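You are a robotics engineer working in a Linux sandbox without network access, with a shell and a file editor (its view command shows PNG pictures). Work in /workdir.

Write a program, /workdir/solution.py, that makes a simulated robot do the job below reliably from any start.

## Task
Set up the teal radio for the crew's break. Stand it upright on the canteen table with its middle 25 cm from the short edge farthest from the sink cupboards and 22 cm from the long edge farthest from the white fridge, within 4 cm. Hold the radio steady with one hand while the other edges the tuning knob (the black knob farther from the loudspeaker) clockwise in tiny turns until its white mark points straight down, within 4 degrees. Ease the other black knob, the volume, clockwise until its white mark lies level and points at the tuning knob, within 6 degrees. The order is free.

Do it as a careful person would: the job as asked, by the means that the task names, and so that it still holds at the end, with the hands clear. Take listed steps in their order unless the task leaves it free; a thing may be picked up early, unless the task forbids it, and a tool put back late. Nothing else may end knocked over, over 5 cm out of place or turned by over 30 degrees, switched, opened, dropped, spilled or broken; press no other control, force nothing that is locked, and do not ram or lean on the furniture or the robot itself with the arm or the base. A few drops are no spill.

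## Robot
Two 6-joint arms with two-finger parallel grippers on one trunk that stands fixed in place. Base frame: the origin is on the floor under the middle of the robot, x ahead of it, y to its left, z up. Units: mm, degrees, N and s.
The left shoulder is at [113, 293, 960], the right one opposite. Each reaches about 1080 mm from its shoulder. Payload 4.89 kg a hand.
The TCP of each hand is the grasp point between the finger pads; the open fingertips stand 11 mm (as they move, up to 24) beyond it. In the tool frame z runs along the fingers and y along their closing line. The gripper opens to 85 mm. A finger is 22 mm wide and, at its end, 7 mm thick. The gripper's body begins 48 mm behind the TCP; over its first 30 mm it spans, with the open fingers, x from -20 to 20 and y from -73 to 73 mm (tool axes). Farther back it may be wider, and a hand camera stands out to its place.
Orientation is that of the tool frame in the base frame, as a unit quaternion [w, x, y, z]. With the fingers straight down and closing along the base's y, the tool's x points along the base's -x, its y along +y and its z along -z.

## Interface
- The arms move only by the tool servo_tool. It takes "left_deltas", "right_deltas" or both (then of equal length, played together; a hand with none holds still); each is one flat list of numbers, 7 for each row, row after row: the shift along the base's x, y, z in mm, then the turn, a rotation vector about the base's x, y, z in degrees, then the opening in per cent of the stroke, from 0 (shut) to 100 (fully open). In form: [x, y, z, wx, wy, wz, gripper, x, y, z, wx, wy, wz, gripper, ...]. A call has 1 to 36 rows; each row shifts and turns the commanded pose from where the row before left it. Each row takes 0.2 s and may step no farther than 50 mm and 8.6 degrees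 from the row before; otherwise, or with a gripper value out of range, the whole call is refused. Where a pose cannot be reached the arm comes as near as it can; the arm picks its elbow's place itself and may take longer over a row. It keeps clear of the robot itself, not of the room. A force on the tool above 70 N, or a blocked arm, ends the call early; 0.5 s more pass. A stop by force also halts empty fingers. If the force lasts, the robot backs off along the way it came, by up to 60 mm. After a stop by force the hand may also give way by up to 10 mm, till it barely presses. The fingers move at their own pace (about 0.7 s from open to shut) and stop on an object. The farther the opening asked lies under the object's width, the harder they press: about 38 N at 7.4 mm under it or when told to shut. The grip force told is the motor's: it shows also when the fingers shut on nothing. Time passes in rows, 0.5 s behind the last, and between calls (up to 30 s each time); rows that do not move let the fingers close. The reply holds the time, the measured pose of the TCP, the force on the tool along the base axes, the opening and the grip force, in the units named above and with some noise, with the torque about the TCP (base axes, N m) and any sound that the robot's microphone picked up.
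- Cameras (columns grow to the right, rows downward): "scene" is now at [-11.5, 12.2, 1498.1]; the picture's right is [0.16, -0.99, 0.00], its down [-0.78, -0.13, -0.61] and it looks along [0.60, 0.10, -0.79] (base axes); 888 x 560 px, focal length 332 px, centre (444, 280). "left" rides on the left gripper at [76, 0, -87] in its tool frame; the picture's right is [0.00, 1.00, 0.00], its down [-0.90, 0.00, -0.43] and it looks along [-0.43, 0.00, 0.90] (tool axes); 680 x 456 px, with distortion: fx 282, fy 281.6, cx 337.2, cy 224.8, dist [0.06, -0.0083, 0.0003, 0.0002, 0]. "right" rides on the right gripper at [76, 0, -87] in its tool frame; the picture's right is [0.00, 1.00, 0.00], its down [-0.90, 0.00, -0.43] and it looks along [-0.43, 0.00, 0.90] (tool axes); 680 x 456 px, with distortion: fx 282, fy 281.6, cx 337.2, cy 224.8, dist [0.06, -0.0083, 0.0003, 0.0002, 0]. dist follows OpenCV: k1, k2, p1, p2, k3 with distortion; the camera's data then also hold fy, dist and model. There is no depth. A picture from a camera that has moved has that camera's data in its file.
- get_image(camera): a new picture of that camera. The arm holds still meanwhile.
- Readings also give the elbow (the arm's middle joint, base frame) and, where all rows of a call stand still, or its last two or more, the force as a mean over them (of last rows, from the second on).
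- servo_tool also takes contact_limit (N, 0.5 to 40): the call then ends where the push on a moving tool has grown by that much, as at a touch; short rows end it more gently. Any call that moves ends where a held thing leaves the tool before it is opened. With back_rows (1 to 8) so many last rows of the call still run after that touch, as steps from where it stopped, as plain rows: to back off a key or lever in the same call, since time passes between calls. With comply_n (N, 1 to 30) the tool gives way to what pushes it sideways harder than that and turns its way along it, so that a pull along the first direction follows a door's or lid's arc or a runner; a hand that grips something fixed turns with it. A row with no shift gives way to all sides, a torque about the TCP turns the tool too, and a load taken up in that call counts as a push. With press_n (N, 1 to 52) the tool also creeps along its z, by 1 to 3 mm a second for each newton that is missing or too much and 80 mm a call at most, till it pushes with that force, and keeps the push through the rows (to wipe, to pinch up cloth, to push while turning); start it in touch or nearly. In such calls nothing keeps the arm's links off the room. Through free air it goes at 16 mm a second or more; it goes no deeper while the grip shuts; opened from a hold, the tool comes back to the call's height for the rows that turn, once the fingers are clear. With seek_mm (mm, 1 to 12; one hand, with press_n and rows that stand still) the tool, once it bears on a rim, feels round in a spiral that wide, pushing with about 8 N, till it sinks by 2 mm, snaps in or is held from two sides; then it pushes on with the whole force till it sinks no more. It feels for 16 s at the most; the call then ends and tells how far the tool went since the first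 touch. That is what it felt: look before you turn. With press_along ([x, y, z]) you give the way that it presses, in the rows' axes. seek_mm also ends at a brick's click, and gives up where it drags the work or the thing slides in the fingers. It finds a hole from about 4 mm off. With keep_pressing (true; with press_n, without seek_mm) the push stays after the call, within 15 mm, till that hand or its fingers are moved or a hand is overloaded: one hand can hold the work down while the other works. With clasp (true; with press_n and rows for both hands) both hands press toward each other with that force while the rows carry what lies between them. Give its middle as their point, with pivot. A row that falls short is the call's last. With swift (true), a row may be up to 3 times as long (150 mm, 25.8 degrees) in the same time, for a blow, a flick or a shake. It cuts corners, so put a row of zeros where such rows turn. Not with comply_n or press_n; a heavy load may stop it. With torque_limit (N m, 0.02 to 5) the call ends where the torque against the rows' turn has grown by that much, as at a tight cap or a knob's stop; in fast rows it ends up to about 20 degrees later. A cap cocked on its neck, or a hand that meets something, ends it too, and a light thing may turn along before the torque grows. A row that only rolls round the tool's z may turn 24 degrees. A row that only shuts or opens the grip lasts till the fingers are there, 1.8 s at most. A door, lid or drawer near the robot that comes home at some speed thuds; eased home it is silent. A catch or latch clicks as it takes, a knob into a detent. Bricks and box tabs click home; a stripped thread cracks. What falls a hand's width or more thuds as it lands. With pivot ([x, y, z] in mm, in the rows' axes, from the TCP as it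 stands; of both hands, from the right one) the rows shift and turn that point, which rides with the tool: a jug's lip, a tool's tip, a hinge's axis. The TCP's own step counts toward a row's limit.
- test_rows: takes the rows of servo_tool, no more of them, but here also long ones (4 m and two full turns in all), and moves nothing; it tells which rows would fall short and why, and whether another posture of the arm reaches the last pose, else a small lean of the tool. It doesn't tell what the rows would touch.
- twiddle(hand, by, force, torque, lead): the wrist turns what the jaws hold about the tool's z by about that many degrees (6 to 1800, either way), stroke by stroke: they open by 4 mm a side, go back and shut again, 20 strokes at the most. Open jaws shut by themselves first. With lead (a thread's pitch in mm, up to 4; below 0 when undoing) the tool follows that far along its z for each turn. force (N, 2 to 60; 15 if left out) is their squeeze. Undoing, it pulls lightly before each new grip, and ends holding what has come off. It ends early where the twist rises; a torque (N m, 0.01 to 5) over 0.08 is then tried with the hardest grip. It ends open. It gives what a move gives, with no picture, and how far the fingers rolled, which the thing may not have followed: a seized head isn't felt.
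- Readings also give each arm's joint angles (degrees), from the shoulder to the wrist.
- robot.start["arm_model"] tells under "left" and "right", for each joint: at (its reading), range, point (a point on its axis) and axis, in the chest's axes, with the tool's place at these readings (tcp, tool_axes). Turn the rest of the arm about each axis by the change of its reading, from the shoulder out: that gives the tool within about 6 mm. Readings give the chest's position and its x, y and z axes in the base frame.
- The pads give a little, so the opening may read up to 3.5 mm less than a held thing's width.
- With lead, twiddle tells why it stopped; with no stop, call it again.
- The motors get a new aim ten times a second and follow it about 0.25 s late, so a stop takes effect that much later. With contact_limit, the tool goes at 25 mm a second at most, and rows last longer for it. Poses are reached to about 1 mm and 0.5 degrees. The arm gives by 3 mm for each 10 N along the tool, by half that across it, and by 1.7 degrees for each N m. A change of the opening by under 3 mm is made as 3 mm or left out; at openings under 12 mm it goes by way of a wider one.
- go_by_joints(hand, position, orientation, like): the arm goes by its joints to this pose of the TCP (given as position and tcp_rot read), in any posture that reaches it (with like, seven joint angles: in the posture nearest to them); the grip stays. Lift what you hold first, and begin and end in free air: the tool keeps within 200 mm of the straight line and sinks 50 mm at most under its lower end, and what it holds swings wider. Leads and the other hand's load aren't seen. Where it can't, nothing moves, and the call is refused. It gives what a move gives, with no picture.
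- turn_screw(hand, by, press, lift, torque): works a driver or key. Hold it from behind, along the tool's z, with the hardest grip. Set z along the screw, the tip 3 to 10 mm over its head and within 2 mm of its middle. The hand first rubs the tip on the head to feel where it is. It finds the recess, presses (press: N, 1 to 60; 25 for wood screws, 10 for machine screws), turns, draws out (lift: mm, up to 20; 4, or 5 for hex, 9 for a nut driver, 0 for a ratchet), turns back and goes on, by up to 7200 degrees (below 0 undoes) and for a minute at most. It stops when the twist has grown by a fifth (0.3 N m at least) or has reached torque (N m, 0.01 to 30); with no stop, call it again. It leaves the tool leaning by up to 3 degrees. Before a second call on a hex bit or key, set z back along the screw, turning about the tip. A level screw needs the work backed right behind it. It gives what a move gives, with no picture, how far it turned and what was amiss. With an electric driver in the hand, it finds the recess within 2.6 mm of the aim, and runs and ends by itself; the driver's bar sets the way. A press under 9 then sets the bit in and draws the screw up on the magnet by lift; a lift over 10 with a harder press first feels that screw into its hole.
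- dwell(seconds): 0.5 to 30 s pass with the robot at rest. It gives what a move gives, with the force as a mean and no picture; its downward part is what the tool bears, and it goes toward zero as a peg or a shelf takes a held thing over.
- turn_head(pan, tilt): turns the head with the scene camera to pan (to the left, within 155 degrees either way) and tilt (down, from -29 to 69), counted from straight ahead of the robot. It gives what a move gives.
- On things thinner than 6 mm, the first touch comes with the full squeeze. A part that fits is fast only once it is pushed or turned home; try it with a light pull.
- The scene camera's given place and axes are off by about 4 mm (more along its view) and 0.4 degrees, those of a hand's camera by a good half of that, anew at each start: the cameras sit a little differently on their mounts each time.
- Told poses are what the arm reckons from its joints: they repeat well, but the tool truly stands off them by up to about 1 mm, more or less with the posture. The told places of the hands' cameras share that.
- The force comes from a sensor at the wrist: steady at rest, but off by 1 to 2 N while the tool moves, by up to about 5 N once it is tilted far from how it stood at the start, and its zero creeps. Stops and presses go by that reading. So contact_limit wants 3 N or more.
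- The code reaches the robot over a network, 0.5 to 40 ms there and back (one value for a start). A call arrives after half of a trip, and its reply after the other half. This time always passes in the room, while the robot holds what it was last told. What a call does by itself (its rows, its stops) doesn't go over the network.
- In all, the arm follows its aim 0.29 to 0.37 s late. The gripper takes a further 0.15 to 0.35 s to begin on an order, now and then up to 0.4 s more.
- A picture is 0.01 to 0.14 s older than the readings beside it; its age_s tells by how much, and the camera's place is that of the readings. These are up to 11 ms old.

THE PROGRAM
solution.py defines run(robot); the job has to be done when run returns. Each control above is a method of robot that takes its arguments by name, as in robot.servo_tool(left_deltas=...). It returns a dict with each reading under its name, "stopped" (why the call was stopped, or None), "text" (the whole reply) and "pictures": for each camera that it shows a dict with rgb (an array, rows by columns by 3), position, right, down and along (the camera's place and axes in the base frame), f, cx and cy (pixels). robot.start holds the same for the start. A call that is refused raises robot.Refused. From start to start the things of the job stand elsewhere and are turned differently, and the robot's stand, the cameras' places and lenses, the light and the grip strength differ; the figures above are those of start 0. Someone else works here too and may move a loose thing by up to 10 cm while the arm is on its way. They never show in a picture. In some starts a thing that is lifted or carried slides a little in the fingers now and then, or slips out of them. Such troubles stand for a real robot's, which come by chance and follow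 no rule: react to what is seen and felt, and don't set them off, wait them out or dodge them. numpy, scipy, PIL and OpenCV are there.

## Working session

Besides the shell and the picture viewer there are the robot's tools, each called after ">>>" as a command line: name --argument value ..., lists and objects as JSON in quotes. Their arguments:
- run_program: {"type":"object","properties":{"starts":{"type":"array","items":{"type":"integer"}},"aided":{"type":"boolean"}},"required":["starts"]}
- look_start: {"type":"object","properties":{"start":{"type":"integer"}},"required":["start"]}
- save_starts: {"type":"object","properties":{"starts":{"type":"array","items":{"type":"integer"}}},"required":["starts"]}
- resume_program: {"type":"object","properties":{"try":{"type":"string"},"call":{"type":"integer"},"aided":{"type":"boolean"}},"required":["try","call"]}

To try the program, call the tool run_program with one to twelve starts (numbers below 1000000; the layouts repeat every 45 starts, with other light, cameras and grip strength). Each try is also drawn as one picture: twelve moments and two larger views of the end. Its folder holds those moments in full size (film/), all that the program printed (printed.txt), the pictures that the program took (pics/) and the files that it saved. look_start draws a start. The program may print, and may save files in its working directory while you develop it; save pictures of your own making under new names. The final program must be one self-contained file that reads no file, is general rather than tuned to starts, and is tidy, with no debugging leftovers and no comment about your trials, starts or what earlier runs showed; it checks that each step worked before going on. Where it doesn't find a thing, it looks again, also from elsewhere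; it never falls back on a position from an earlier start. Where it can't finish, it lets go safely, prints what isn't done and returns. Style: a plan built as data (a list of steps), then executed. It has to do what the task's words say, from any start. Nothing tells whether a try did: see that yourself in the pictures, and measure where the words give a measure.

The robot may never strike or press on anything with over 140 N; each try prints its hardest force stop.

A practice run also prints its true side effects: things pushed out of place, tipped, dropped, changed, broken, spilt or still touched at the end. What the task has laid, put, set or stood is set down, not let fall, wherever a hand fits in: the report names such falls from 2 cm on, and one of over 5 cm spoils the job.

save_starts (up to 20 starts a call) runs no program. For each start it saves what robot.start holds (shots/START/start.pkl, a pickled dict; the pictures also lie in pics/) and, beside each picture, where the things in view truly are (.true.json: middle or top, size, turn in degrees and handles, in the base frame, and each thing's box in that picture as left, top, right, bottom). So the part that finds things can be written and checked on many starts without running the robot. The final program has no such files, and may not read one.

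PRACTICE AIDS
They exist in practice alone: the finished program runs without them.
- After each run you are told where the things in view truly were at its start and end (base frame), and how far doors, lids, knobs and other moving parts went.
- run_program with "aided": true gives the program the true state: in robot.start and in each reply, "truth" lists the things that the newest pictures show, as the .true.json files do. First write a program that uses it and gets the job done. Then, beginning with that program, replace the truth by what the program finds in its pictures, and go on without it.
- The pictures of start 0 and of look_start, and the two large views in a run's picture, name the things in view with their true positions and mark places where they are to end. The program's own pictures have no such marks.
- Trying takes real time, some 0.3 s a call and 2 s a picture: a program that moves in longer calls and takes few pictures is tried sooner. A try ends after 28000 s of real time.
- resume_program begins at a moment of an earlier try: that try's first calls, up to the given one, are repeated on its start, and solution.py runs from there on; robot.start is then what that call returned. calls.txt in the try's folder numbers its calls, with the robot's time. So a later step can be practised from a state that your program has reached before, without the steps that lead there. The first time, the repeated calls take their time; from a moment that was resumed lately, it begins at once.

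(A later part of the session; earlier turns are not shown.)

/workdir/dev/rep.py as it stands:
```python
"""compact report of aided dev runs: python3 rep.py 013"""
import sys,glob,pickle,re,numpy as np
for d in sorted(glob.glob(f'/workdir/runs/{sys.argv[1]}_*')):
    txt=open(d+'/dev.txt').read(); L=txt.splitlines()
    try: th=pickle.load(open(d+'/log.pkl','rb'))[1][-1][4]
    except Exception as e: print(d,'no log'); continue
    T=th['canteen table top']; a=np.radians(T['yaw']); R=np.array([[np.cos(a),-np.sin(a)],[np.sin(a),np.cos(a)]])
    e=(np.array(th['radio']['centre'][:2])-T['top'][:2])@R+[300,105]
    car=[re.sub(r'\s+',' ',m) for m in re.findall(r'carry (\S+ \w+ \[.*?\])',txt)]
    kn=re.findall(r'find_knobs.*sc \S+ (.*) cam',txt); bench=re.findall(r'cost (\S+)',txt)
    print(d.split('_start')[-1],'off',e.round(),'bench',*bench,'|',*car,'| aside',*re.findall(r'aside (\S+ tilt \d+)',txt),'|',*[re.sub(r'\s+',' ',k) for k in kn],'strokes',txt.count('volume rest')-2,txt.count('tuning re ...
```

>>> run_program --starts '[139,140,149,152,158,163,170,172]' --aided true

```text
start 139: the program ran to its end; ended at 293 s after 166 calls; force stops 0; side effects: none; picture: runs/013_start139/film.png
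truly, at the start (base frame, mm): radio middle [945.0, 319.0, 833.0], turned 87.0 degrees; canteen table top top [965.0, 54.0, 737.0], turned -39.0 degrees; spray bottle trigger middle [727.0, 531.0, 962.0], turned to -0.0 degrees (shut 0.0, open 20.0); spray bottle middle [761.0, 519.0, 872.0], turned -19.0 degrees; dish cloth middle [846.0, -11.0, 738.0], its own corners [[756.0, -79.0, 738.0], [758.0, -79.0, 739.0], [851.0, 97.0, 739.0], [849.0, 98.0, 738.0]], 52% lying open
truly, at the end (base frame, mm): radio middle [667.0, 160.0, 833.0], turned -62.0 degrees; canteen table top top [965.0, 54.0, 737.0], turned -39.0 degrees; radio tuning knob middle [669.0, 49.0, 793.0], turned to 180.1 degrees (shut 0.0, open 270.0); radio volume knob middle [646.0, 90.0, 793.0], turned to 90.0 degrees (shut 0.0, open 270.0); spray bottle trigger middle [727.0, 531.0, 962.0], turned to -0.0 degrees (shut 0.0, open 20.0)
truly, parts that move: spray bottle trigger turns from 0 (shut) to 20 (open) degrees: -0 at the start, -0 to -0 on the way, -0 at the end; radio tuning knob turns from 0 (shut) to 270 (open) degrees: 140 at the start, 140 to 180.4 on the way, 180.1 at the end; radio volume knob turns from 0 (shut) to 270 (open) degrees: 40 at the start, 39.9 to 90.1 on the way, 90 at the end
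Done: the radio stands at its place with both knobs set.

start 140: the program ran to its end; ended at 357 s after 206 calls; force stops 1, the hardest at 70 N; side effects: none; picture: runs/013_start140/film.png
truly, at the start (base frame, mm): radio middle [903.0, 274.0, 826.0], turned -121.0 degrees; canteen table top top [942.0, -30.0, 730.0], turned -43.0 degrees; radio tuning knob middle [808.0, 216.0, 786.0], turned to 140.0 degrees (shut 0.0, open 270.0); radio volume knob middle [832.0, 256.0, 786.0], turned to 40.0 degrees (shut 0.0, open 270.0); spray bottle middle [771.0, 448.0, 865.0], turned -23.0 degrees; dish cloth middle [819.0, -87.0, 731.0], its own corners [[725.0, -148.0, 731.0], [726.0, -148.0, 732.0], [831.0, 21.0, 732.0], [829.0, 22.0, 731.0]], 52% lying open
truly, at the end (base frame, mm): radio middle [648.0, 95.0, 826.0], turned -69.0 degrees; canteen table top top [942.0, -30.0, 730.0], turned -43.0 degrees; radio tuning knob middle [635.0, -15.0, 786.0], turned to 180.1 degrees (shut 0.0, open 270.0); radio volume knob middle [618.0, 29.0, 786.0], turned to 90.0 degrees (shut 0.0, open 270.0); spray bottle trigger middle [737.0, 462.0, 955.0], turned to -0.0 degrees (shut 0.0, open 20.0)
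truly, parts that move: radio tuning knob turns from 0 (shut) to 270 (open) degrees: 140 at the start, 140 to 180.4 on the way, 180.1 at the end; radio volume knob turns from 0 (shut) to 270 (open) degrees: 40 at the start, 40 to 90 on the way, 90 at the end; spray bottle trigger turns from 0 (shut) to 20 (open) degrees: -0 at the start, -0 to -0 on the way, -0 at the end
  call 88 stopped in row 8 (right hand): the force on the tool passed its limit at 70 N (the readings are from after the stop); the commanded pose is now the measured one
Couldn't ease the volume knob round: the right hand's turn was stopped in row 8 (right hand): the force on the tool passed its limit at 70 N (the readings are from after the stop); the commanded pose is now the measured one
Done: the radio stands at its place with both knobs set.

start 149: the program ran to its end; ended at 343 s after 189 calls; force stops 0; side effects: none; picture: runs/013_start149/film.png
truly, at the start (base frame, mm): radio middle [886.0, 182.0, 831.0], turned 142.0 degrees; canteen table top top [999.0, 0.0, 735.0], turned -41.0 degrees; radio tuning knob middle [840.0, 284.0, 791.0], turned to 140.0 degrees (shut 0.0, open 270.0); spray bottle trigger middle [783.0, 487.0, 960.0], turned to -0.0 degrees (shut 0.0, open 20.0); dish cloth middle [877.0, -60.0, 736.0], its own corners [[785.0, -123.0, 736.0], [786.0, -123.0, 737.0], [887.0, 48.0, 737.0], [885.0, 49.0, 736.0]], 52% lying open; spray bottle middle [817.0, 474.0, 870.0], turned -21.0 degrees
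truly, at the end (base frame, mm): radio middle [707.0, 118.0, 831.0], turned -75.0 degrees; canteen table top top [999.0, 0.0, 735.0], turned -41.0 degrees; radio tuning knob middle [682.0, 10.0, 791.0], turned to 180.1 degrees (shut 0.0, open 270.0); radio volume knob middle [671.0, 55.0, 791.0], turned to 90.0 degrees (shut 0.0, open 270.0); spray bottle trigger middle [783.0, 487.0, 960.0], turned to -0.0 degrees (shut 0.0, open 20.0)
truly, parts that move: radio tuning knob turns from 0 (shut) to 270 (open) degrees: 140 at the start, 140 to 180.4 on the way, 180.1 at the end; spray bottle trigger turns from 0 (shut) to 20 (open) degrees: -0 at the start, -0 to -0 on the way, -0 at the end; radio volume knob turns from 0 (shut) to 270 (open) degrees: 40 at the start, 40 to 90.3 on the way, 90 at the end
Done: the radio stands at its place with both knobs set.

start 152: the program ran to its end; ended at 285 s after 164 calls; force stops 0; side effects: none; picture: runs/013_start152/film.png
truly, at the start (base frame, mm): radio middle [896.0, 260.0, 829.0], turned -167.0 degrees; canteen table top top [918.0, -85.0, 733.0], turned -45.0 degrees; radio tuning knob middle [788.0, 288.0, 789.0], turned to 140.0 degrees (shut 0.0, open 270.0); radio volume knob middle [834.0, 298.0, 789.0], turned to 40.0 degrees (shut 0.0, open 270.0); spray bottle middle [768.0, 400.0, 868.0], turned -25.0 degrees; dish cloth middle [793.0, -137.0, 734.0], its own corners [[697.0, -194.0, 734.0], [698.0, -194.0, 735.0], [810.0, -30.0, 735.0], [808.0, -29.0, 734.0]], 52% lying open
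truly, at the end (base frame, mm): radio middle [635.0, 52.0, 829.0], turned -123.0 degrees; canteen table top top [918.0, -85.0, 733.0], turned -45.0 degrees; radio tuning knob middle [538.0, -3.0, 789.0], turned to 180.2 degrees (shut 0.0, open 270.0); radio volume knob middle [563.0, 36.0, 789.0], turned to 90.0 degrees (shut 0.0, open 270.0); spray bottle trigger middle [735.0, 415.0, 959.0], turned to -0.0 degrees (shut 0.0, open 20.0)
truly, parts that move: radio tuning knob turns from 0 (shut) to 270 (open) degrees: 140 at the start, 140 to 180.4 on the way, 180.2 at the end; radio volume knob turns from 0 (shut) to 270 (open) degrees: 40 at the start, 39.9 to 90 on the way, 90 at the end; spray bottle trigger turns from 0 (shut) to 20 (open) degrees: -0 at the start, -0 to -0 on the way, -0 at the end
Done: the radio stands at its place with both knobs set.

start 158: the program ran to its end; ended at 286 s after 169 calls; force stops 0; side effects: none; picture: runs/013_start158/film.png
truly, at the start (base frame, mm): radio middle [543.0, -493.0, 835.0], turned 148.0 degrees; canteen table top top [517.0, -792.0, 739.0], turned -97.0 degrees; radio tuning knob middle [487.0, -397.0, 795.0], turned to 140.0 degrees (shut 0.0, open 270.0); radio volume knob middle [526.0, -422.0, 795.0], turned to 40.0 degrees (shut 0.0, open 270.0); dish cloth middle [398.0, -726.0, 740.0], its own corners [[293.0, -686.0, 740.0], [294.0, -687.0, 741.0], [492.0, -672.0, 741.0], [492.0, -670.0, 740.0]], 52% lying open; spray bottle trigger middle [793.0, -336.0, 965.0], turned to -0.0 degrees (shut 0.0, open 20.0); bread roll middle [547.0, -891.0, 765.0]; spray bottle middle [801.0, -371.0, 874.0], turned -77.0 degrees; side plate middle [550.0, -896.0, 750.0],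 turned -97.0 degrees; tumbler middle [770.0, -821.0, 785.0], turned -97.0 degrees; teaspoon middle [299.0, -887.0, 747.0], turned -27.0 degrees
truly, at the end (base frame, mm): radio middle [445.0, -480.0, 835.0], turned -162.0 degrees; canteen table top top [517.0, -792.0, 739.0], turned -97.0 degrees; radio tuning knob middle [335.0, -462.0, 795.0], turned to 180.1 degrees (shut 0.0, open 270.0); radio volume knob middle [380.0, -447.0, 795.0], turned to 90.0 degrees (shut 0.0, open 270.0); spray bottle trigger middle [793.0, -336.0, 965.0], turned to -0.0 degrees (shut 0.0, open 20.0)
truly, parts that move: radio tuning knob turns from 0 (shut) to 270 (open) degrees: 140 at the start, 140 to 180.3 on the way, 180.1 at the end; radio volume knob turns from 0 (shut) to 270 (open) degrees: 40 at the start, 40 to 90.4 on the way, 90 at the end; spray bottle trigger turns from 0 (shut) to 20 (open) degrees: -0 at the start, -0 to -0 on the way, -0 at the end
Done: the radio stands at its place with both knobs set.

start 163: the program ran to its end; ended at 366 s after 210 calls; force stops 0; side effects: none; picture: runs/013_start163/film.png
truly, at the start (base frame, mm): radio middle [905.0, 295.0, 833.0], turned -156.0 degrees; canteen table top top [954.0, 23.0, 737.0], turned -40.0 degrees; radio tuning knob middle [794.0, 302.0, 793.0], turned to 140.0 degrees (shut 0.0, open 270.0); radio volume knob middle [836.0, 321.0, 793.0], turned to 40.0 degrees (shut 0.0, open 270.0); spray bottle trigger middle [725.0, 504.0, 962.0], turned to -0.0 degrees (shut 0.0, open 20.0); spray bottle middle [759.0, 492.0, 872.0], turned -20.0 degrees; dish cloth middle [834.0, -41.0, 738.0], its own corners [[743.0, -106.0, 738.0], [744.0, -106.0, 739.0], [840.0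, 68.0, 739.0], [838.0, 69.0, 738.0]], 52% lying open
truly, at the end (base frame, mm): radio middle [657.0, 136.0, 833.0], turned -67.0 degrees; canteen table top top [954.0, 23.0, 737.0], turned -40.0 degrees; radio tuning knob middle [649.0, 25.0, 793.0], turned to 180.0 degrees (shut 0.0, open 270.0); radio volume knob middle [630.0, 68.0, 793.0], turned to 90.0 degrees (shut 0.0, open 270.0); spray bottle trigger middle [725.0, 504.0, 962.0], turned to -0.0 degrees (shut 0.0, open 20.0)
truly, parts that move: radio tuning knob turns from 0 (shut) to 270 (open) degrees: 140 at the start, 140 to 180.4 on the way, 180 at the end; radio volume knob turns from 0 (shut) to 270 (open) degrees: 40 at the start, 40 to 90.3 on the way, 90 at the end; spray bottle trigger turns from 0 (shut) to 20 (open) degrees: -0 at the start, -0 to -0 on the way, -0 at the end
Couldn't check both marks: the tuning knob's mark is off
Done: the radio stands at its place with both knobs set.

start 170: the program ran to its end; ended at 317 s after 182 calls; force stops 0; side effects: none; picture: runs/013_start170/film.png
truly, at the start (base frame, mm): radio middle [931.0, 296.0, 823.0], turned -18.0 degrees; canteen table top top [999.0, 17.0, 727.0], turned -41.0 degrees; radio tuning knob middle [1009.0, 216.0, 783.0], turned to 140.0 degrees (shut 0.0, open 270.0); radio volume knob middle [964.0, 231.0, 783.0], turned to 40.0 degrees (shut 0.0, open 270.0); spray bottle trigger middle [776.0, 502.0, 952.0], turned to -0.0 degrees (shut 0.0, open 20.0); spray bottle middle [810.0, 489.0, 862.0], turned -21.0 degrees; dish cloth middle [878.0, -44.0, 728.0], its own corners [[786.0, -109.0, 727.0], [787.0, -109.0, 729.0], [886.0, 64.0, 728.0], [884.0, 65.0, 727.0]], 52%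 lying open
truly, at the end (base frame, mm): radio middle [703.0, 131.0, 823.0], turned -64.0 degrees; canteen table top top [999.0, 17.0, 727.0], turned -41.0 degrees; radio tuning knob middle [700.0, 19.0, 783.0], turned to 180.1 degrees (shut 0.0, open 270.0); radio volume knob middle [680.0, 61.0, 783.0], turned to 90.0 degrees (shut 0.0, open 270.0); spray bottle trigger middle [776.0, 502.0, 952.0], turned to -0.0 degrees (shut 0.0, open 20.0)
truly, parts that move: radio tuning knob turns from 0 (shut) to 270 (open) degrees: 140 at the start, 140 to 180.3 on the way, 180.1 at the end; radio volume knob turns from 0 (shut) to 270 (open) degrees: 40 at the start, 40 to 90.3 on the way, 90 at the end; spray bottle trigger turns from 0 (shut) to 20 (open) degrees: -0 at the start, -0 to -0 on the way, -0 at the end
Done: the radio stands at its place with both knobs set.

start 172: the program ran to its end; ended at 274 s after 165 calls; force stops 0; side effects: none; picture: runs/013_start172/film.png
truly, at the start (base frame, mm): radio middle [869.0, 225.0, 818.0], turned 53.0 degrees; canteen table top top [910.0, -134.0, 722.0], turned -48.0 degrees; spray bottle trigger middle [755.0, 376.0, 947.0], turned to -0.0 degrees (shut 0.0, open 20.0); spray bottle middle [787.0, 359.0, 857.0], turned -28.0 degrees; dish cloth middle [781.0, -179.0, 723.0], its own corners [[682.0, -230.0, 722.0], [683.0, -230.0, 724.0], [804.0, -72.0, 723.0], [802.0, -71.0, 722.0]], 52% lying open
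truly, at the end (base frame, mm): radio middle [635.0, 23.0, 818.0], turned -72.0 degrees; canteen table top top [910.0, -134.0, 722.0], turned -48.0 degrees; radio tuning knob middle [617.0, -87.0, 777.0], turned to 180.1 degrees (shut 0.0, open 270.0); radio volume knob middle [602.0, -42.0, 777.0], turned to 90.0 degrees (shut 0.0, open 270.0); spray bottle trigger middle [755.0, 376.0, 947.0], turned to -0.0 degrees (shut 0.0, open 20.0)
truly, parts that move: spray bottle trigger turns from 0 (shut) to 20 (open) degrees: -0 at the start, -0 to -0 on the way, -0 at the end; radio tuning knob turns from 0 (shut) to 270 (open) degrees: 140 at the start, 140 to 180.4 on the way, 180.1 at the end; radio volume knob turns from 0 (shut) to 270 (open) degrees: 40 at the start, 40 to 90.4 on the way, 90 at the end
Done: the radio stands at its place with both knobs set.
```

```bash
cd /workdir/dev && python3 rep.py 013
```

```text
139 off [ 2. -0.] bench 0.79 | 0.76 left [180. 0. -12.] | aside -3.7 tilt 0 | [ 0.1 1.3 -1.5] [-0. 1.8 -1.5] strokes 5 8 [166 481s 282M
140 off [-0. -4.] bench 0.62 0.06 | 0.59 left [180. 18. 0.] | aside 0.0 tilt 0 | [-1. -0.3 -2.2] [-0.8 -0. -2.4] [-1.1 1. -2.5] [-1.4 0.1 -2.5] strokes 6 8 [206 542s 317M
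149 off [2. 2.] bench 0.73 | 0.66 left [ 0. -18. 0.] 0.47 left [0. 0. 0.] 0.26 left [0. 0. 0.] | aside 0.0 tilt 0 -1.9 tilt 0 | [ 0.5 0.8 -0.1] [-0.1 0.1 0.2] strokes 5 8 [189 541s 305M
152 off [3. 2.] bench 0.63 | 0.51 left [ 0. -18. 0.] | aside -16.8 tilt 0 | [ 0.5 0.3 -0.3] [ 0.7 1.4 -0.4] strokes 5 8 [164 450s 293M
158 off [-1. -4.] bench 0.41 | 0.14 right [0. 0. 0.] | aside -1.9 tilt 0 | [ 0.5 -0.9 0.6] [ 0. -0.1 0.6] strokes 5 9 [169 441s 305M
163 off [-0.  1.] bench 0.59 0.06 | 0.56 left [ 0. -18. 0.] | aside 0.0 tilt 0 | [ 0.1 0.2 -0. ] [ 0.1 1.1 -0.3] [ 0.4 1.1 -0.4] [ 0.2 0.8 -0.7] strokes 7 10 [210 579s 318M
170 off [ 2. -3.] bench 0.49 | 0.47 left [180. -18. 0.] | aside -16.7 tilt 0 | [-0.4 0.3 -0.7] [-0.2 1.1 -0.5] strokes 5 9 [182 506s 321M
172 off [-1.  6.] bench 0.68 | 0.66 left [180. -18. 0.] | aside -11.2 tilt 1 | [-0.3 0.8 0.7] [-0.8 1.8 0.7] strokes 5 8 [165 449s 281M
```

```bash
cd /workdir/dev; ls; wc -l p*.py; cat mk.sh; ls ../runs | tail -20
```

```text
devfoot.py
devlib.py
exp1.py
exp2.py
exp3.py
exp4.py
expbase.py
kin0.py
mk.sh
p1_base.py
p2_radio.py
p3_table.py
p4_knobs.py
p5_plan.py
p6_job.py
rep.py
t_cal.py
t_cal2.py
t_close.py
t_face.py
t_fit.py
t_glass.py
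t_glass2.py
t_mark.py
t_mark_cache.py
t_noglass.py
t_plan.py
t_plan2.py
t_radio.py
t_table.py
t_things.py
  436 p1_base.py
  203 p2_radio.py
  193 p3_table.py
   61 p4_knobs.py
  145 p5_plan.py
  445 p6_job.py
 1483 total
#!/bin/sh
cd /workdir/dev; cat p1_base.py p2_radio.py p3_table.py p4_knobs.py p5_plan.py p6_job.py > ../solution.py
[ "$1" = final ] || cat devfoot.py >> ../solution.py
python3 -c "import ast;ast.parse(open('/workdir/solution.py').read())" && (python3 -m pyflakes /workdir/solution.py 2>/dev/null; wc -l /workdir/solution.py)
011_start128
011_start131
011_start132
011_start134
011_start93
011_start96
012_start120
012_start123
012_start128
012_start132
012_start134
012_start96
013_start139
013_start140
013_start149
013_start152
013_start158
013_start163
013_start170
013_start172
```

```bash
cd /workdir/dev; cat p1_base.py p2_radio.py
```

```text
"""Stands the teal radio at its place on the canteen table and sets its two knobs.

Units are mm, degrees and N; places are given in the robot's base frame.
"""
import itertools
from collections.abc import Callable
from dataclasses import dataclass, replace

import cv2
import numpy as np
from scipy import ndimage, optimize
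from scipy.spatial import distance
from scipy.spatial.transform import Rotation

# Where the task wants the radio's middle.
FROM_SHORT_EDGE, FROM_LONG_EDGE = 250.0, 220.0
PLACE_TOLERANCE = 40.0

UP = np.array([0.0, 0.0, 1.0])
CORNERS = np.array(list(itertools.product((-1.0, 1.0), repeat=3)))
STROKE = 85.0                                     # the jaws' full opening
HAND_CAMERA = np.array([76.0, 0.0, -87.0])        # in the tool frame
PARKED = np.array([0.0, -5.0, 85.0, 80.0, 90.0, 0.0])       # joints: hand high and out of the head's view
LEVELLED = np.array([0.0, -5.0, 105.0, 10.0, -90.0, 0.0])   # the same with the hand level, its camera on top


class Trouble(Exception):
    """A step could not be done."""


# ---------------------------------------------------------------- geometry

def unit(vector):
    vector = np.asarray(vector, float)
    return vector / np.linalg.norm(vector, axis=-1, keepdims=True)


def wrap(angle):
    return (angle + 180.0) % 360.0 - 180.0


def heading(angle):
    """The level unit vector that points along this yaw angle."""
    angle = np.radians(angle)
    return np.stack([np.cos(angle), np.sin(angle), np.zeros_like(angle)], -1)


def bearing(vector):
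    return np.degrees(np.arctan2(vector[..., 1], vector[..., 0]))


def turn(axis, angle):
    spins = np.outer(np.radians(angle), unit(axis))
    return Rotation.from_rotvec(spins).as_matrix().reshape(np.shape(angle) + (3, 3))


def tool_frame(x, z):
    """The orientation whose fingers point along z, with the camera's side toward x."""
    z = unit(z)
    x = unit(x - z * np.sum(x * z, -1, keepdims=True))
    return np.stack([x, np.cross(z, x), np.broadcast_to(z, x.shape)], -1)


def angle_between(first, second):
    return np.degrees(Rotation.from_matrix(first @ second.T).magnitude())


def box_distance(points, half):
    """Signed distance from points to a box about the origin."""
    beyond = np.abs(points) - half
    return np.linalg.norm(np.maximum(beyond, 0), axis=-1) + np.minimum(beyond.max(-1), 0)


def grid(*axes):
    return np.stack(np.meshgrid(*axes, indexing="ij"), -1)


def tamed(misfits):
    """Misfits for a least-squares fit in which those well over 1 count for little."""
    return misfits / (1 + misfits ** 2) ** 0.35


def search(score, start, *spans):
    """The values near start that score best. Each span (a reach for each value) is tried on a grid in turn."""
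    best = np.asarray(start, float)
    for span in spans:
        trials = best + grid(*[np.linspace(-reach, reach, 17) for reach in span]).reshape(-1, len(best))
        best = trials[np.argmax(score(trials))]
    return best


def straight(start, end, step=25.0, swing=5.0):
    """Poses along the straight way between two poses, the first one left out."""
    (p0, r0), (p1, r1) = start, end
    spin = Rotation.from_matrix(r1 @ r0.T).as_rotvec()
    count = max(1, np.ceil(np.linalg.norm(p1 - p0) / step), np.ceil(np.degrees(np.linalg.norm(spin)) / swing))
    share = np.arange(1, count + 1)[:, None] / count
    return p0 + share * (p1 - p0), Rotation.from_rotvec(share * spin).as_matrix() @ r0


# ---------------------------------------------------------------- the arms' build

class Build:
    """Kinematics and bulk of one arm. All methods also take stacks of poses."""

    def __init__(self, start, name):
        model = start["arm_model"][name]
        points = np.array(model["point"]) + start["chest position"]
        tcp = np.array(model["tcp"]) + start["chest position"]
        self.side = 1.0 if name == "right" else -1.0
        self.base = points[0]
        self.limits = np.delete(np.array(model["range"]), 2, 0)
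        inward = self.side * np.array(model["axis"][1])
        self.upper_offset, self.fore_offset, self.wrist_offset = (points[[1, 3, 5]] - self.base) @ inward
        flat = points - np.outer(points @ inward, inward)
        self.upper = np.linalg.norm(flat[3] - flat[1])
        self.fore = np.linalg.norm(flat[4] - flat[3])
        self.wrist = abs((points[6] - points[5]) @ model["axis"][5])
        self.tool = abs((tcp - points[5]) @ model["tool_axes"][2])

    def _plane(self, swing):
        """The arm's outward direction, and the normal of its plane toward the robot's middle."""
        return heading(self.side * swing), self.side * heading(self.side * swing + 90.0)

    def _chain(self, joints):
        out, inward = self._plane(joints[..., 0])
        shoulder, elbow, wrist1, wrist2, roll = (np.radians(joints[..., i, None]) for i in range(1, 6))

        def leaning(angle):
            return out * np.sin(angle) + UP * np.cos(angle)

        bend = self.base + self.upper * leaning(shoulder)
        cuff = bend + self.fore * leaning(shoulder + elbow)
        pitch = shoulder + elbow - wrist1 + np.pi / 2
        pin = leaning(pitch)
        z = inward * np.cos(wrist2) + leaning(pitch + np.pi / 2) * np.sin(wrist2)
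        x = -pin * np.cos(roll) - self.side * np.cross(z, pin) * np.sin(roll)
        tcp = cuff + self.wrist_offset * inward + self.wrist * pin + self.tool * z
        return inward, bend, cuff, pin, tcp, np.stack([x, np.cross(z, x), z], -1)

    def pose(self, joints):
        return self._chain(joints)[-2:]

    def solve(self, position, rotation, flip=1.0):
        """Joint angles for a pose; NaN where it is out of comfortable reach.

        flip = 1 suits a hand that points down. With flip = -1 a level hand has the
        wrist and the camera above it, so that it can work close over a table.
        """
        x, z = rotation[..., 0], rotation[..., 2]
        centre = position - self.tool * z - self.base
        reach = np.maximum(np.hypot(centre[..., 0], centre[..., 1]), self.wrist_offset)
        swing = self.side * bearing(centre) - np.degrees(np.arcsin(self.wrist_offset / reach))
        out, inward = self._plane(swing)
        wrist2 = flip * np.arccos(np.clip(np.sum(z * inward, -1), -1, 1))
        pitch = np.arctan2(flip * np.sum(z * out, -1), flip * z[..., 2]) - np.pi / 2
        pin = out * np.sin(pitch)[..., None] + UP * np.cos(pitch)[..., None]
        cuff = centre - self.wrist * pin
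        ahead, above = np.sum(cuff * out, -1), cuff[..., 2]
        cosine = (ahead ** 2 + above ** 2 - self.upper ** 2 - self.fore ** 2) / (2 * self.upper * self.fore)
        elbow = np.arccos(np.clip(cosine, -1, 1))
        shoulder = np.arctan2(ahead, above) - np.arctan2(self.fore * np.sin(elbow),
                                                         self.upper + self.fore * np.cos(elbow))
        roll = self.side * np.arctan2(-np.sum(x * np.cross(z, pin), -1), -np.sum(x * pin, -1))
        wrist1 = (np.degrees(shoulder + elbow - pitch) + 166.0) % 360.0 - 76.0
        joints = np.stack([swing, np.degrees(shoulder), np.degrees(elbow), wrist1,
                           np.degrees(wrist2), np.degrees(roll)], -1)
        easy = np.all((joints > self.limits[:, 0] + 6) & (joints < self.limits[:, 1] - 6), -1)
        easy &= (joints[..., 2] > 16) & (joints[..., 2] < 145) & (np.abs(np.sin(wrist2)) > 0.35)
        return np.where(easy[..., None], joints, np.nan)

    def bulk(self, joints, opening=STROKE):
        """Balls that wrap the arm, from the shoulder to the fingertips: centres and radii."""
        inward, bend, cuff, pin, tcp, rotation = self._chain(joints)
        x, y, z = (rotation[..., i] for i in range(3))
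        centre = tcp - self.tool * z
        upper, fore = self.upper_offset * inward, self.fore_offset * inward
        rods = [(self.base - 20 * inward, self.base + upper + 15 * inward, 66, 4),
                (self.base + upper, bend + upper, 58, 9),
                (bend + upper + 25 * inward, bend + fore, 68, 5),
                (bend + fore, cuff + fore, 45, 11),
                (cuff - 12 * inward, centre - self.wrist * pin, 46, 5),
                (centre - (self.wrist + 14) * pin, centre, 44, 5),
                (centre - 14 * z, tcp - 95 * z, 41, 7),
                (tcp + 45 * x - 100 * z, tcp + rotation @ HAND_CAMERA - 8 * z, 27, 2)]
        for side in (-1, 1):
            knuckle = tcp - 62 * z + side * (42 + opening / 8) * y
            pad = tcp + side * (opening / 2 + 4) * y
            rods += [(tcp - 72 * z + side * 18 * y, knuckle, 23, 3),
                     (knuckle + 20 * z, pad - 20 * z, 17, 3),
                     (pad - 12 * z, pad + 10 * z, 12, 3)]
        centres = [a + share * (b - a) for a, b, _, count in rods for share in np.linspace(0, 1, count)]
        return np.stack(centres, -2), np.array([float(r) for _, _, r, count in rods for _ in range(count)])


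# ---------------------------------------------------------------- moving

class Hand:
    """One arm's readings and moves. A move that doesn't arrive raises Trouble."""

    def __init__(self, robot, readings, name):
        self.robot, self.readings, self.name = robot, readings, name
        self.build = Build(robot.start, name)
        self.asked = STROKE
        self.way_out = []                   # poses by which it came out of free air
        self.shades = []                    # its camera's pictures of the open jaws
        self.camera_error = np.zeros(3)
        self.unloaded = np.zeros(3)         # the force that it read before it gripped

    @property
    def pose(self):
        w, x, y, z = self.readings[self.name + "_tcp_rot"]
        return np.array(self.readings[self.name + "_position"]), Rotation.from_quat([x, y, z, w]).as_matrix()

    @property
    def joints(self):
        return np.delete(np.array(self.readings[self.name + "_joint angles"]), 2)

    @property
    def flip(self):
        return 1.0 if self.joints[4] > 0 else -1.0

    @property
    def width(self):
        return self.readings[self.name + "_grip_width"]

    @property
    def squeeze(self):
        return self.readings[self.name + "_gripper_force"]

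    @property
    def force(self):
        return np.array(self.readings[self.name + "_wrist_force"])

    @property
    def load(self):
        """The weight that it has taken up since it gripped."""
        return (self.unloaded - self.force)[2]

    def bulk(self):
        return self.build.bulk(self.joints, self.width)

    def _play(self, rows, **options):
        share = np.full((len(rows), 1), 100.0 * np.clip(self.asked / STROKE, 0, 1))
        reply = self.robot.servo_tool(**{self.name + "_deltas": np.hstack([rows, share]).ravel().tolist()}, **options)
        self.readings.update(reply)
        return reply["stopped"]

    def grip(self, opening):
        self.asked = opening
        self._play(np.zeros((1, 6)))

    def roll(self, angle):
        """Turns slowly about the fingers' own line."""
        count = int(np.ceil(abs(angle) / 1.25))
        stopped = self._play(np.tile(np.append(np.zeros(3), angle / count * self.pose[1][:, 2]), (count, 1)))
        if stopped:
            raise Trouble(f"the {self.name} hand's turn was {stopped}")

    def feel_along(self, positions, rotations, **options):
        """Goes through these poses, a row each. Returns why it was stopped, or None."""
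        position, rotation = self.pose
        shifts = np.diff(np.vstack([position, positions]), axis=0)
        before = np.concatenate([rotation[None], rotations[:-1]])
        turns = np.degrees(Rotation.from_matrix(rotations @ before.transpose(0, 2, 1)).as_rotvec())
        rows = np.vstack([np.hstack([shifts, turns]), np.zeros((2, 6))])      # the last rows let the arm settle
        for part in np.array_split(rows, np.ceil(len(rows) / 36)):
            stopped = self._play(part, **options)
            if stopped:
                return stopped
        return None

    def _check(self, position, rotation, stopped):
        if stopped or np.linalg.norm(self.pose[0] - position) > 6 or angle_between(self.pose[1], rotation) > 3:
            raise Trouble(f"the {self.name} hand didn't get where it was sent ({stopped or 'it fell short'})")

    def follow(self, positions, rotations, **options):
        self._check(positions[-1], rotations[-1], self.feel_along(positions, rotations, **options))

    def go(self, position, rotation=None, step=25.0, swing=5.0, **options):
        rotation = self.pose[1] if rotation is None else rotation
        self.follow(*straight(self.pose, (position, rotation), step, swing), **options)

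    def sweep(self, start, end):
        """Joint angles along the even way between two postures, the first one left out."""
        fine = np.linspace(start, end, 41)
        positions, rotations = self.build.pose(fine)
        shift = np.linalg.norm(np.diff(positions, axis=0), axis=1).max()
        spin = np.degrees(Rotation.from_matrix(rotations[1:] @ rotations[:-1].transpose(0, 2, 1)).magnitude().max())
        return np.linspace(start, end, 2 + int(40 * max(shift / 35.0, spin / 7.0)))[1:]

    def travel(self, joints):
        """Goes to a posture through free air."""
        if self.flip * joints[4] > 0:
            if np.abs(joints - self.joints).max() > 0.5:
                self.follow(*self.build.pose(self.sweep(self.joints, joints)))
            return
        position, rotation = self.build.pose(joints)
        x, y, z, w = Rotation.from_matrix(rotation).as_quat().tolist()
        reply = self.robot.go_by_joints(hand=self.name, position=position.tolist(), orientation=[w, x, y, z],
                                        like=np.insert(joints, 2, 0.0).tolist())
        self.readings.update(reply)
        self._check(position, rotation, reply["stopped"])

    def aim(self, target, reach=0.0):
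        """The high posture that turns the hand's camera on a point, the wrist up to reach nearer than when parked."""
        position, rotation = self.build.pose(PARKED)
        wrist = position - self.build.tool * rotation[:, 2]
        nearer = (target - wrist) * [1, 1, 0]
        wrist += unit(nearer) * min(reach, np.linalg.norm(nearer))
        wrist[1] = -self.build.side * max(-self.build.side * wrist[1], 40.0)      # it keeps to its own side
        rotation = tool_frame(-heading(bearing(wrist - self.build.base)), target - wrist) @ turn([0, 1, 0], 12.0)
        return self.build.solve(wrist + self.build.tool * rotation[:, 2], rotation)


# ---------------------------------------------------------------- pictures

class View:
    """A picture with its camera, with lens distortion and colour cast taken out."""

    def __init__(self, camera, picture, balls):
        self.camera = camera
        self.position = np.array(picture["position"], float)
        self.axes = np.array([picture["right"], picture["down"], picture["along"]], float)
        self.focal = np.array([picture["f"], picture.get("fy", picture["f"])])
        self.middle = np.array([picture["cx"], picture["cy"]])
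< truncated lines 327-346 >
...i):
            away = np.linalg.norm(offset)
            if away > radius + 12:
                covered |= rays @ offset.astype(np.float32) > np.sqrt(away ** 2 - (radius + 2) ** 2)
        return cv2.resize(covered, self.shape[::-1], interpolation=cv2.INTER_NEAREST) > 0

    def _cast(self, rgb):
        """The tint of the picture's greys."""
        pixels = cv2.blur(rgb, (5, 5))[self.open][::7]
        pixels = pixels[(pixels.mean(1) > 35) & (pixels.max(1) < 245)]
        tints = pixels / pixels.mean(1, keepdims=True)
        cast = np.ones(3)
        for spread in (0.25, 0.15, 0.08):
            near = np.abs(tints - cast).max(1) < spread
            if near.sum() > 200:
                cast = np.median(tints[near], 0)
        return cast.astype(np.float32)

    def _teal(self):
        """How teal each pixel is, from 0 to 1."""
        red, green, blue = cv2.split(cv2.GaussianBlur(self.rgb, (0, 0), 0.7))
        depth = (green - red) / (green + 6)
        hue = (blue - red) / np.maximum(green - red, 1)
        return np.clip((depth - 0.08) / 0.3, 0, 1) * np.clip((hue - 0.45) / 0.25, 0, 1) * np.clip((1.85 - hue) / 0.3, 0, 1)

    def grey(self):
        return self.rgb.mean(-1)

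    def shade(self):
        return np.log(self.rgb + 20.0)

    def rough(self):
        """How fast the shade changes at each pixel, in units of the picture's grain."""
        smooth = cv2.GaussianBlur(self.shade(), (0, 0), 1.0)
        slope = np.hypot(*(cv2.Sobel(smooth, cv2.CV_32F, i, 1 - i, scale=1 / 8) for i in (0, 1))).max(-1)
        return slope / max(np.percentile(cv2.blur(slope, (7, 7))[self.open & (self.grey() < 245)], 4), 0.002)

    def colour(self):
        """By how much green outweighs red: high on teal, near zero on black and white alike."""
        return cv2.GaussianBlur(self.rgb[..., 1] - self.rgb[..., 0], (0, 0), 1.0)

    def ray(self, pixels):
        plane = (pixels - self.middle) / self.focal
        return unit(plane @ self.axes[:2] + self.axes[2])

    def rays(self, stride=1):
        return self.ray(grid(*(np.arange(0, size, stride) for size in self.shape))[..., ::-1]).astype(np.float32)

    def project(self, points):
        local = (points - self.position) @ self.axes.T
        depth = np.maximum(local[..., 2:], 1e-3)
        return np.clip(self.middle + self.focal * local[..., :2] / depth, -1e4, 1e4)

    def on_plane(self, pixels, point, normal):
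        rays = self.ray(pixels)
        return self.position + rays * (((point - self.position) @ normal) / (rays @ normal))[..., None]

    def at(self, image, pixels):
        """An image's values at these pixels; zero outside the picture."""
        flat = pixels.reshape(-1, 2).astype(np.float32)
        padded = np.vstack([flat, np.zeros((-len(flat) % 1024, 2), np.float32)]).reshape(-1, 1024, 2)
        values = cv2.remap(image.astype(np.float32, copy=False), padded, None, cv2.INTER_LINEAR)
        return values.reshape((-1,) + image.shape[2:])[:len(flat)].reshape(pixels.shape[:-1] + image.shape[2:])

    def sample(self, image, points):
        return self.at(image, self.project(points))

    def shows(self, points):
        return self.sample(self.open, points) > 0.99


def camera_error(view, pose, shade):
    """How far a hand's camera sits from its told place, in the tool frame, judged by the fingertips.

    shade: the mean of that camera's pictures with the jaws fully open.
    """
    x, y, z = np.eye(3)
    near = np.array([10.0, STROKE / 2, 10.0])      # a pad's foremost corner on the camera's side
    far = near - 22 * x
    edges = [(near, near + 7 * y, z), (near, far, -y), (far, far - 12 * z, -y),       # from, to, the lighter side
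             (near + 2.1 * y, near + 2.1 * y - 25 * z, y), (near + 7.1 * y - 9 * z, near + 7.1 * y - 27 * z, -y)]
    points = np.concatenate([np.linspace(a, b, 8)[1:-1, None] + np.outer([-0.8, 0.8], lighter)
                             for a, b, lighter in edges])
    points = np.concatenate([points, points * [1, -1, 1]])
    position, rotation = pose

    def score(errors):
        rises = np.diff(view.sample(shade, position + (points - errors[:, None, None]) @ rotation.T))
        return np.tanh(rises / 0.6).mean((1, 2)) - 0.0002 * np.sum(errors ** 2, 1)

    return search(score, np.zeros(3), [8.0] * 3, [1.6] * 3)


# ---------------------------------------------------------------- the radio

@dataclass(frozen=True)
class Radio:
    """The radio's pose and size. Its own x runs to the right along its front, y to its back, z up from its feet."""
    x: float
    y: float
    z: float
    yaw: float
    scale: float = 1.0

    # The model's proportions; scale is measured.
    MIDDLE = np.array([0.0, 0.0, 80.5])
    HALF = np.array([129.2, 42.2, 74.5])
    ROUNDING = 20.0
    HANDLE = np.array([0.0, 0.0, 184.5])
    KNOBS = np.array([76.0, -61.0, 56.0])         # midway between the knobs' faces
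    SPEAKER = grid(np.linspace(-100, 0, 8), [-44.0], np.linspace(45, 120, 6)).reshape(-1, 3)
    AERIAL = grid(np.linspace(-70, 70, 16), np.linspace(28, 32, 3), [160.0]).reshape(-1, 3)
    TRIM = [([-15, 31, 160], [96, 4, 4]), ([0, 0, 184], [80, 6, 6]), ([-85, 0, 170], [7, 6, 16]),
            ([85, 0, 170], [7, 6, 16]), ([-46, -44, 82], [67, 2, 55]), ([77, -44, 114], [33, 2, 16]),
            ([76, -51, 56], [37, 8, 14])]         # aerial, handle, loudspeaker, display, knobs: middle and half size
    RIM = np.vstack([grid(np.linspace(-125, 125, 14), [-43.0, 43.0], [15.0]).reshape(-1, 3),
                     grid([-130.0, 130.0], [-22.0, 0.0, 22.0], [15.0]).reshape(-1, 3),
                     grid(np.linspace(42, 110, 4), [-62.0], [42.0]).reshape(-1, 3)])      # its lowest outer points

    @property
    def foot(self):
        return np.array([self.x, self.y, self.z])

    @property
    def axes(self):
        return turn(UP, self.yaw)

    @property
    def front(self):
        return heading(self.yaw - 90.0)

    def point(self, local):
        return self.foot + self.scale * local @ self.axes.T

    def distance(self, points):
        """From points to the box about body, knobs and handle."""
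        local = (points - self.point(np.array([0.0, -9.0, 96.0]))) @ self.axes
        return box_distance(local, self.scale * np.array([130.0, 52.0, 96.0]))

    def outline(self, view):
        """Points of the model on its outline in a picture, and the outline's outward normals there."""
        corners = self.MIDDLE + (self.HALF - self.ROUNDING) * CORNERS
        sight = corners - (view.position - self.foot) @ self.axes / self.scale
        sine = self.ROUNDING / np.linalg.norm(sight, axis=1)[:, None, None]
        across = unit(np.cross(sight, [0.3, 0.9, 0.1]))
        circle = heading(np.arange(0.0, 360.0, 15.0))[:, :2] @ np.stack([across, np.cross(unit(sight), across)], 1)
        rims = (corners[:, None] + self.ROUNDING * (circle * np.sqrt(1 - sine ** 2) - sine * unit(sight)[:, None]))
        rims = rims.reshape(-1, 3)
        pixels = view.project(self.point(rims))
        hull = cv2.convexHull(pixels.astype(np.float32), returnPoints=False)[:, 0]
        hull = np.append(hull, hull[0])
        sides = np.diff(pixels[hull], axis=0)
        along = np.concatenate([[0], np.cumsum(np.linalg.norm(sides, axis=1))])
        stops = np.linspace(0, along[-1], 120, endpoint=False)
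        points = np.stack([np.interp(stops, along, rims[hull, i]) for i in range(3)], -1)
        return points, unit(sides[np.searchsorted(along, stops, "right") - 1] @ [[0, -1], [1, 0]])

    def _mask(self, view, clouds):
        mask = np.zeros(view.shape, np.uint8)
        for cloud in clouds:
            cv2.fillConvexPoly(mask, cv2.convexHull(np.round(view.project(self.point(cloud))).astype(np.int32)), 1)
        return mask

    def covers(self, view, margin=0.0):
        """The pixels that the radio covers, with a margin in mm."""
        boxes = [([0, 0, 78], [130, 43, 78])] + self.TRIM
        return self._mask(view, [np.vstack([middle + CORNERS * np.add(half, margin) for middle, half in boxes])]) > 0

    def trim(self, view):
        """The pixels on and next to its parts that aren't teal."""
        return cv2.dilate(self._mask(view, [middle + CORNERS * half for middle, half in self.TRIM]), np.ones((3, 3), np.uint8))


def teal_patches(view):
    """The picture's larger teal patches, largest first, each as the corners of its hull."""
    count, labels, stats, _ = cv2.connectedComponentsWithStats(((view.teal > 0.55) & view.open).astype(np.uint8))
    order = [i for i in np.argsort(-stats[:, cv2.CC_STAT_AREA]) if i and stats[i, cv2.CC_STAT_AREA] > 150]
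    return [cv2.convexHull(cv2.findNonZero((labels == i).astype(np.uint8))) for i in order[:4]]


def guess_radio(views, height, scale):
    """The pose on a top of this height at which the model best fills the teal patches, or None."""
    fills, seeds = [], []
    for view in views:
        fill = np.zeros(view.shape, np.float32)
        for hull in teal_patches(view):
            cv2.fillConvexPoly(fill, hull, 0.7)
            seed = view.on_plane(hull[:, 0].mean(0), (height + 90) * UP, UP)
            ahead = (seed - view.position) @ view.axes[2] > 0
            if ahead and np.hypot(*seed[:2]) < 1700 and all(np.linalg.norm(seed - other) > 70 for other in seeds):
                seeds.append(seed)
        fills.append(np.where(view.open, np.maximum(fill, view.teal * (fill > 0)), 0.4) - 0.4)
    inside = Radio.MIDDLE + (Radio.HALF - 7) * grid(np.linspace(-1, 1, 7), [-1.0, 1.0], [-1.0, 0.0, 1.0]).reshape(-1, 3)

    def best(poses):
        points = scale * inside @ turn(UP, poses[:, 2]).transpose(0, 2, 1)
        points += np.column_stack([poses[:, :2], np.full(len(poses), height)])[:, None]
        scores = sum(view.sample(fill, points).mean(1) for view, fill in zip(views, fills))
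        return poses[scores.argmax()], scores.max()

    if not seeds:
        return None
    wide, near = np.arange(-100.0, 101.0, 20.0), np.arange(-20.0, 21.0, 5.0)
    pose, _ = best(np.vstack([grid(x + wide, y + wide, np.arange(0.0, 180.0, 12.0)).reshape(-1, 3) for x, y, _ in seeds]))
    pose, score = best(pose + grid(near, near, np.arange(-12.0, 13.0, 3.0)).reshape(-1, 3))
    return Radio(pose[0], pose[1], height, pose[2], scale) if score > 0.2 else None


def teal_edges(radio, view, shift, reach):
    """Where the teal ends near the model's outline: model points, normals, pixels, and how many were looked for.

    Normals are shorter where trim may hide the outline, so that a misfit counts for less there.
    """
    points, normals = radio.outline(view)
    trust = np.where(view.sample(radio.trim(view), radio.point(points)) > 0, 0.25, 1.0)[:, None]
    pixels = view.project(radio.point(points)) + shift
    steps = np.arange(-reach - 2.0, reach + 2.01, 0.5)
    lines = pixels[:, None] + steps[:, None] * normals[:, None]
    clear = view.at(view.open, lines).min(1) > 0.99
    profiles = view.at(view.teal, lines)
    falls = np.maximum(profiles[:, :-8] - profiles[:, 8:], 0)
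    steps = steps[4:-4]
    peaks = (falls * (1 - 0.4 * np.abs(steps) / reach)).argmax(1)
    strongest = falls[np.arange(len(falls)), peaks]
    weights = np.maximum(falls - 0.6 * strongest[:, None], 0) * (np.abs(steps - steps[peaks, None]) <= 2.5)
    offsets = (weights * steps).sum(1) / (weights.sum(1) + 1e-9) + 0.2      # the colour fades just inside the rim
    good = clear & (strongest > 0.25)
    return points[good], (trust * normals)[good], (pixels + offsets[:, None] * normals)[good], clear.sum()


def fit_radio(guess, views, measure=False):
    """Lays the model's outline on the teal edges. Returns it with the share of the outline that fits.

    With measure, its size and the height of its feet are found too; that takes views from several sides.
    Each picture may shift a little, as its camera doesn't sit exactly where it is told.
    """
    prior = np.concatenate([[guess.x, guess.y, guess.z, guess.yaw, guess.scale], np.zeros(2 * len(views))])
    loose = 1.0 if measure else 0.001
    slack = np.concatenate([[1e3, 1e3, 30 * loose, 1e3, 0.04 * loose], np.repeat([view.slack for view in views], 2)])
    values = prior
    for reach in (12, 8, 5, 3, 3):
        shifts = values[5:].reshape(-1, 2)
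        edges = [teal_edges(Radio(*values[:5]), view, shift, reach) for view, shift in zip(views, shifts)]
        if sum(len(edge[0]) for edge in edges) < 30:
            return guess, 0.0

        def misfits(trial):
            radio = Radio(*trial[:5])
            return np.concatenate([np.sum((view.project(radio.point(points)) + shift - pixels) * normals, 1)
                                   for view, shift, (points, normals, pixels, _)
                                   in zip(views, trial[5:].reshape(-1, 2), edges)])

        def cost(trial):
            return np.concatenate([reach / 4 * tamed(4 * misfits(trial) / reach), 3 * (trial - prior) / slack])

        values = optimize.least_squares(cost, values, x_scale=np.minimum(slack, 1)).x
    return Radio(*values[:5]), np.sum(np.abs(misfits(values)) < 2) / sum(edge[3] for edge in edges)


def front_evidence(radio, views):
    """Above 0 where loudspeaker and aerial show on the sides that this pose gives them, else below."""
    evidence = 0.0
    for sign, pose in ((1, radio), (-1, replace(radio, yaw=radio.yaw + 180.0))):
        for view in views:
            for part, normal, usual in ((Radio.SPEAKER, pose.front, 0.5), (Radio.AERIAL, UP, 0.0)):
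                points = pose.point(part)
                facing = unit(view.position - points.mean(0)) @ normal
                weight = np.clip((facing - (0.1 if usual else 0.6)) / 0.3, 0, 1)
                evidence += sign * weight * np.mean((1 - view.sample(view.teal, points) - usual) * view.shows(points))
    return evidence


def find_radio(views, height, scale, measure=False):
    """The upright radio that all these pictures show, with its front the right way round, or None."""
    radio = guess_radio(views, height, scale)
    if radio is None:
        return None
    for _ in range(2):
        radio, share = fit_radio(radio, views, measure)
        radio = replace(radio, yaw=wrap(radio.yaw + (180.0 if front_evidence(radio, views) < 0 else 0.0)))
    return radio if share > 0.6 and abs(radio.scale - 1) < 0.15 else None


def feet_aside(view, upright):
    """How far the feet of a radio that has swung about its handle stand behind those of the upright one."""
    shoulder = Radio.MIDDLE[2] + Radio.HALF[2] - Radio.ROUNDING
    across = np.arange(-120.0, 121.0)
    points = upright.point(grid(np.arange(-100.0, 101.0, 5.0), across, [shoulder])[:, :, 0])
    teal = np.sum((view.sample(view.teal, points) - 0.5) * view.shows(points), 0) > 0
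    if teal.sum() < 20:
        return 0.0
    runs = ndimage.label(ndimage.binary_dilation(teal, iterations=15))[0]
    body = across[teal & (runs == np.bincount(runs[teal]).argmax())]
    return upright.scale * (body[0] + body[-1]) / 2 * Radio.HANDLE[2] / (Radio.HANDLE[2] - shoulder)
```

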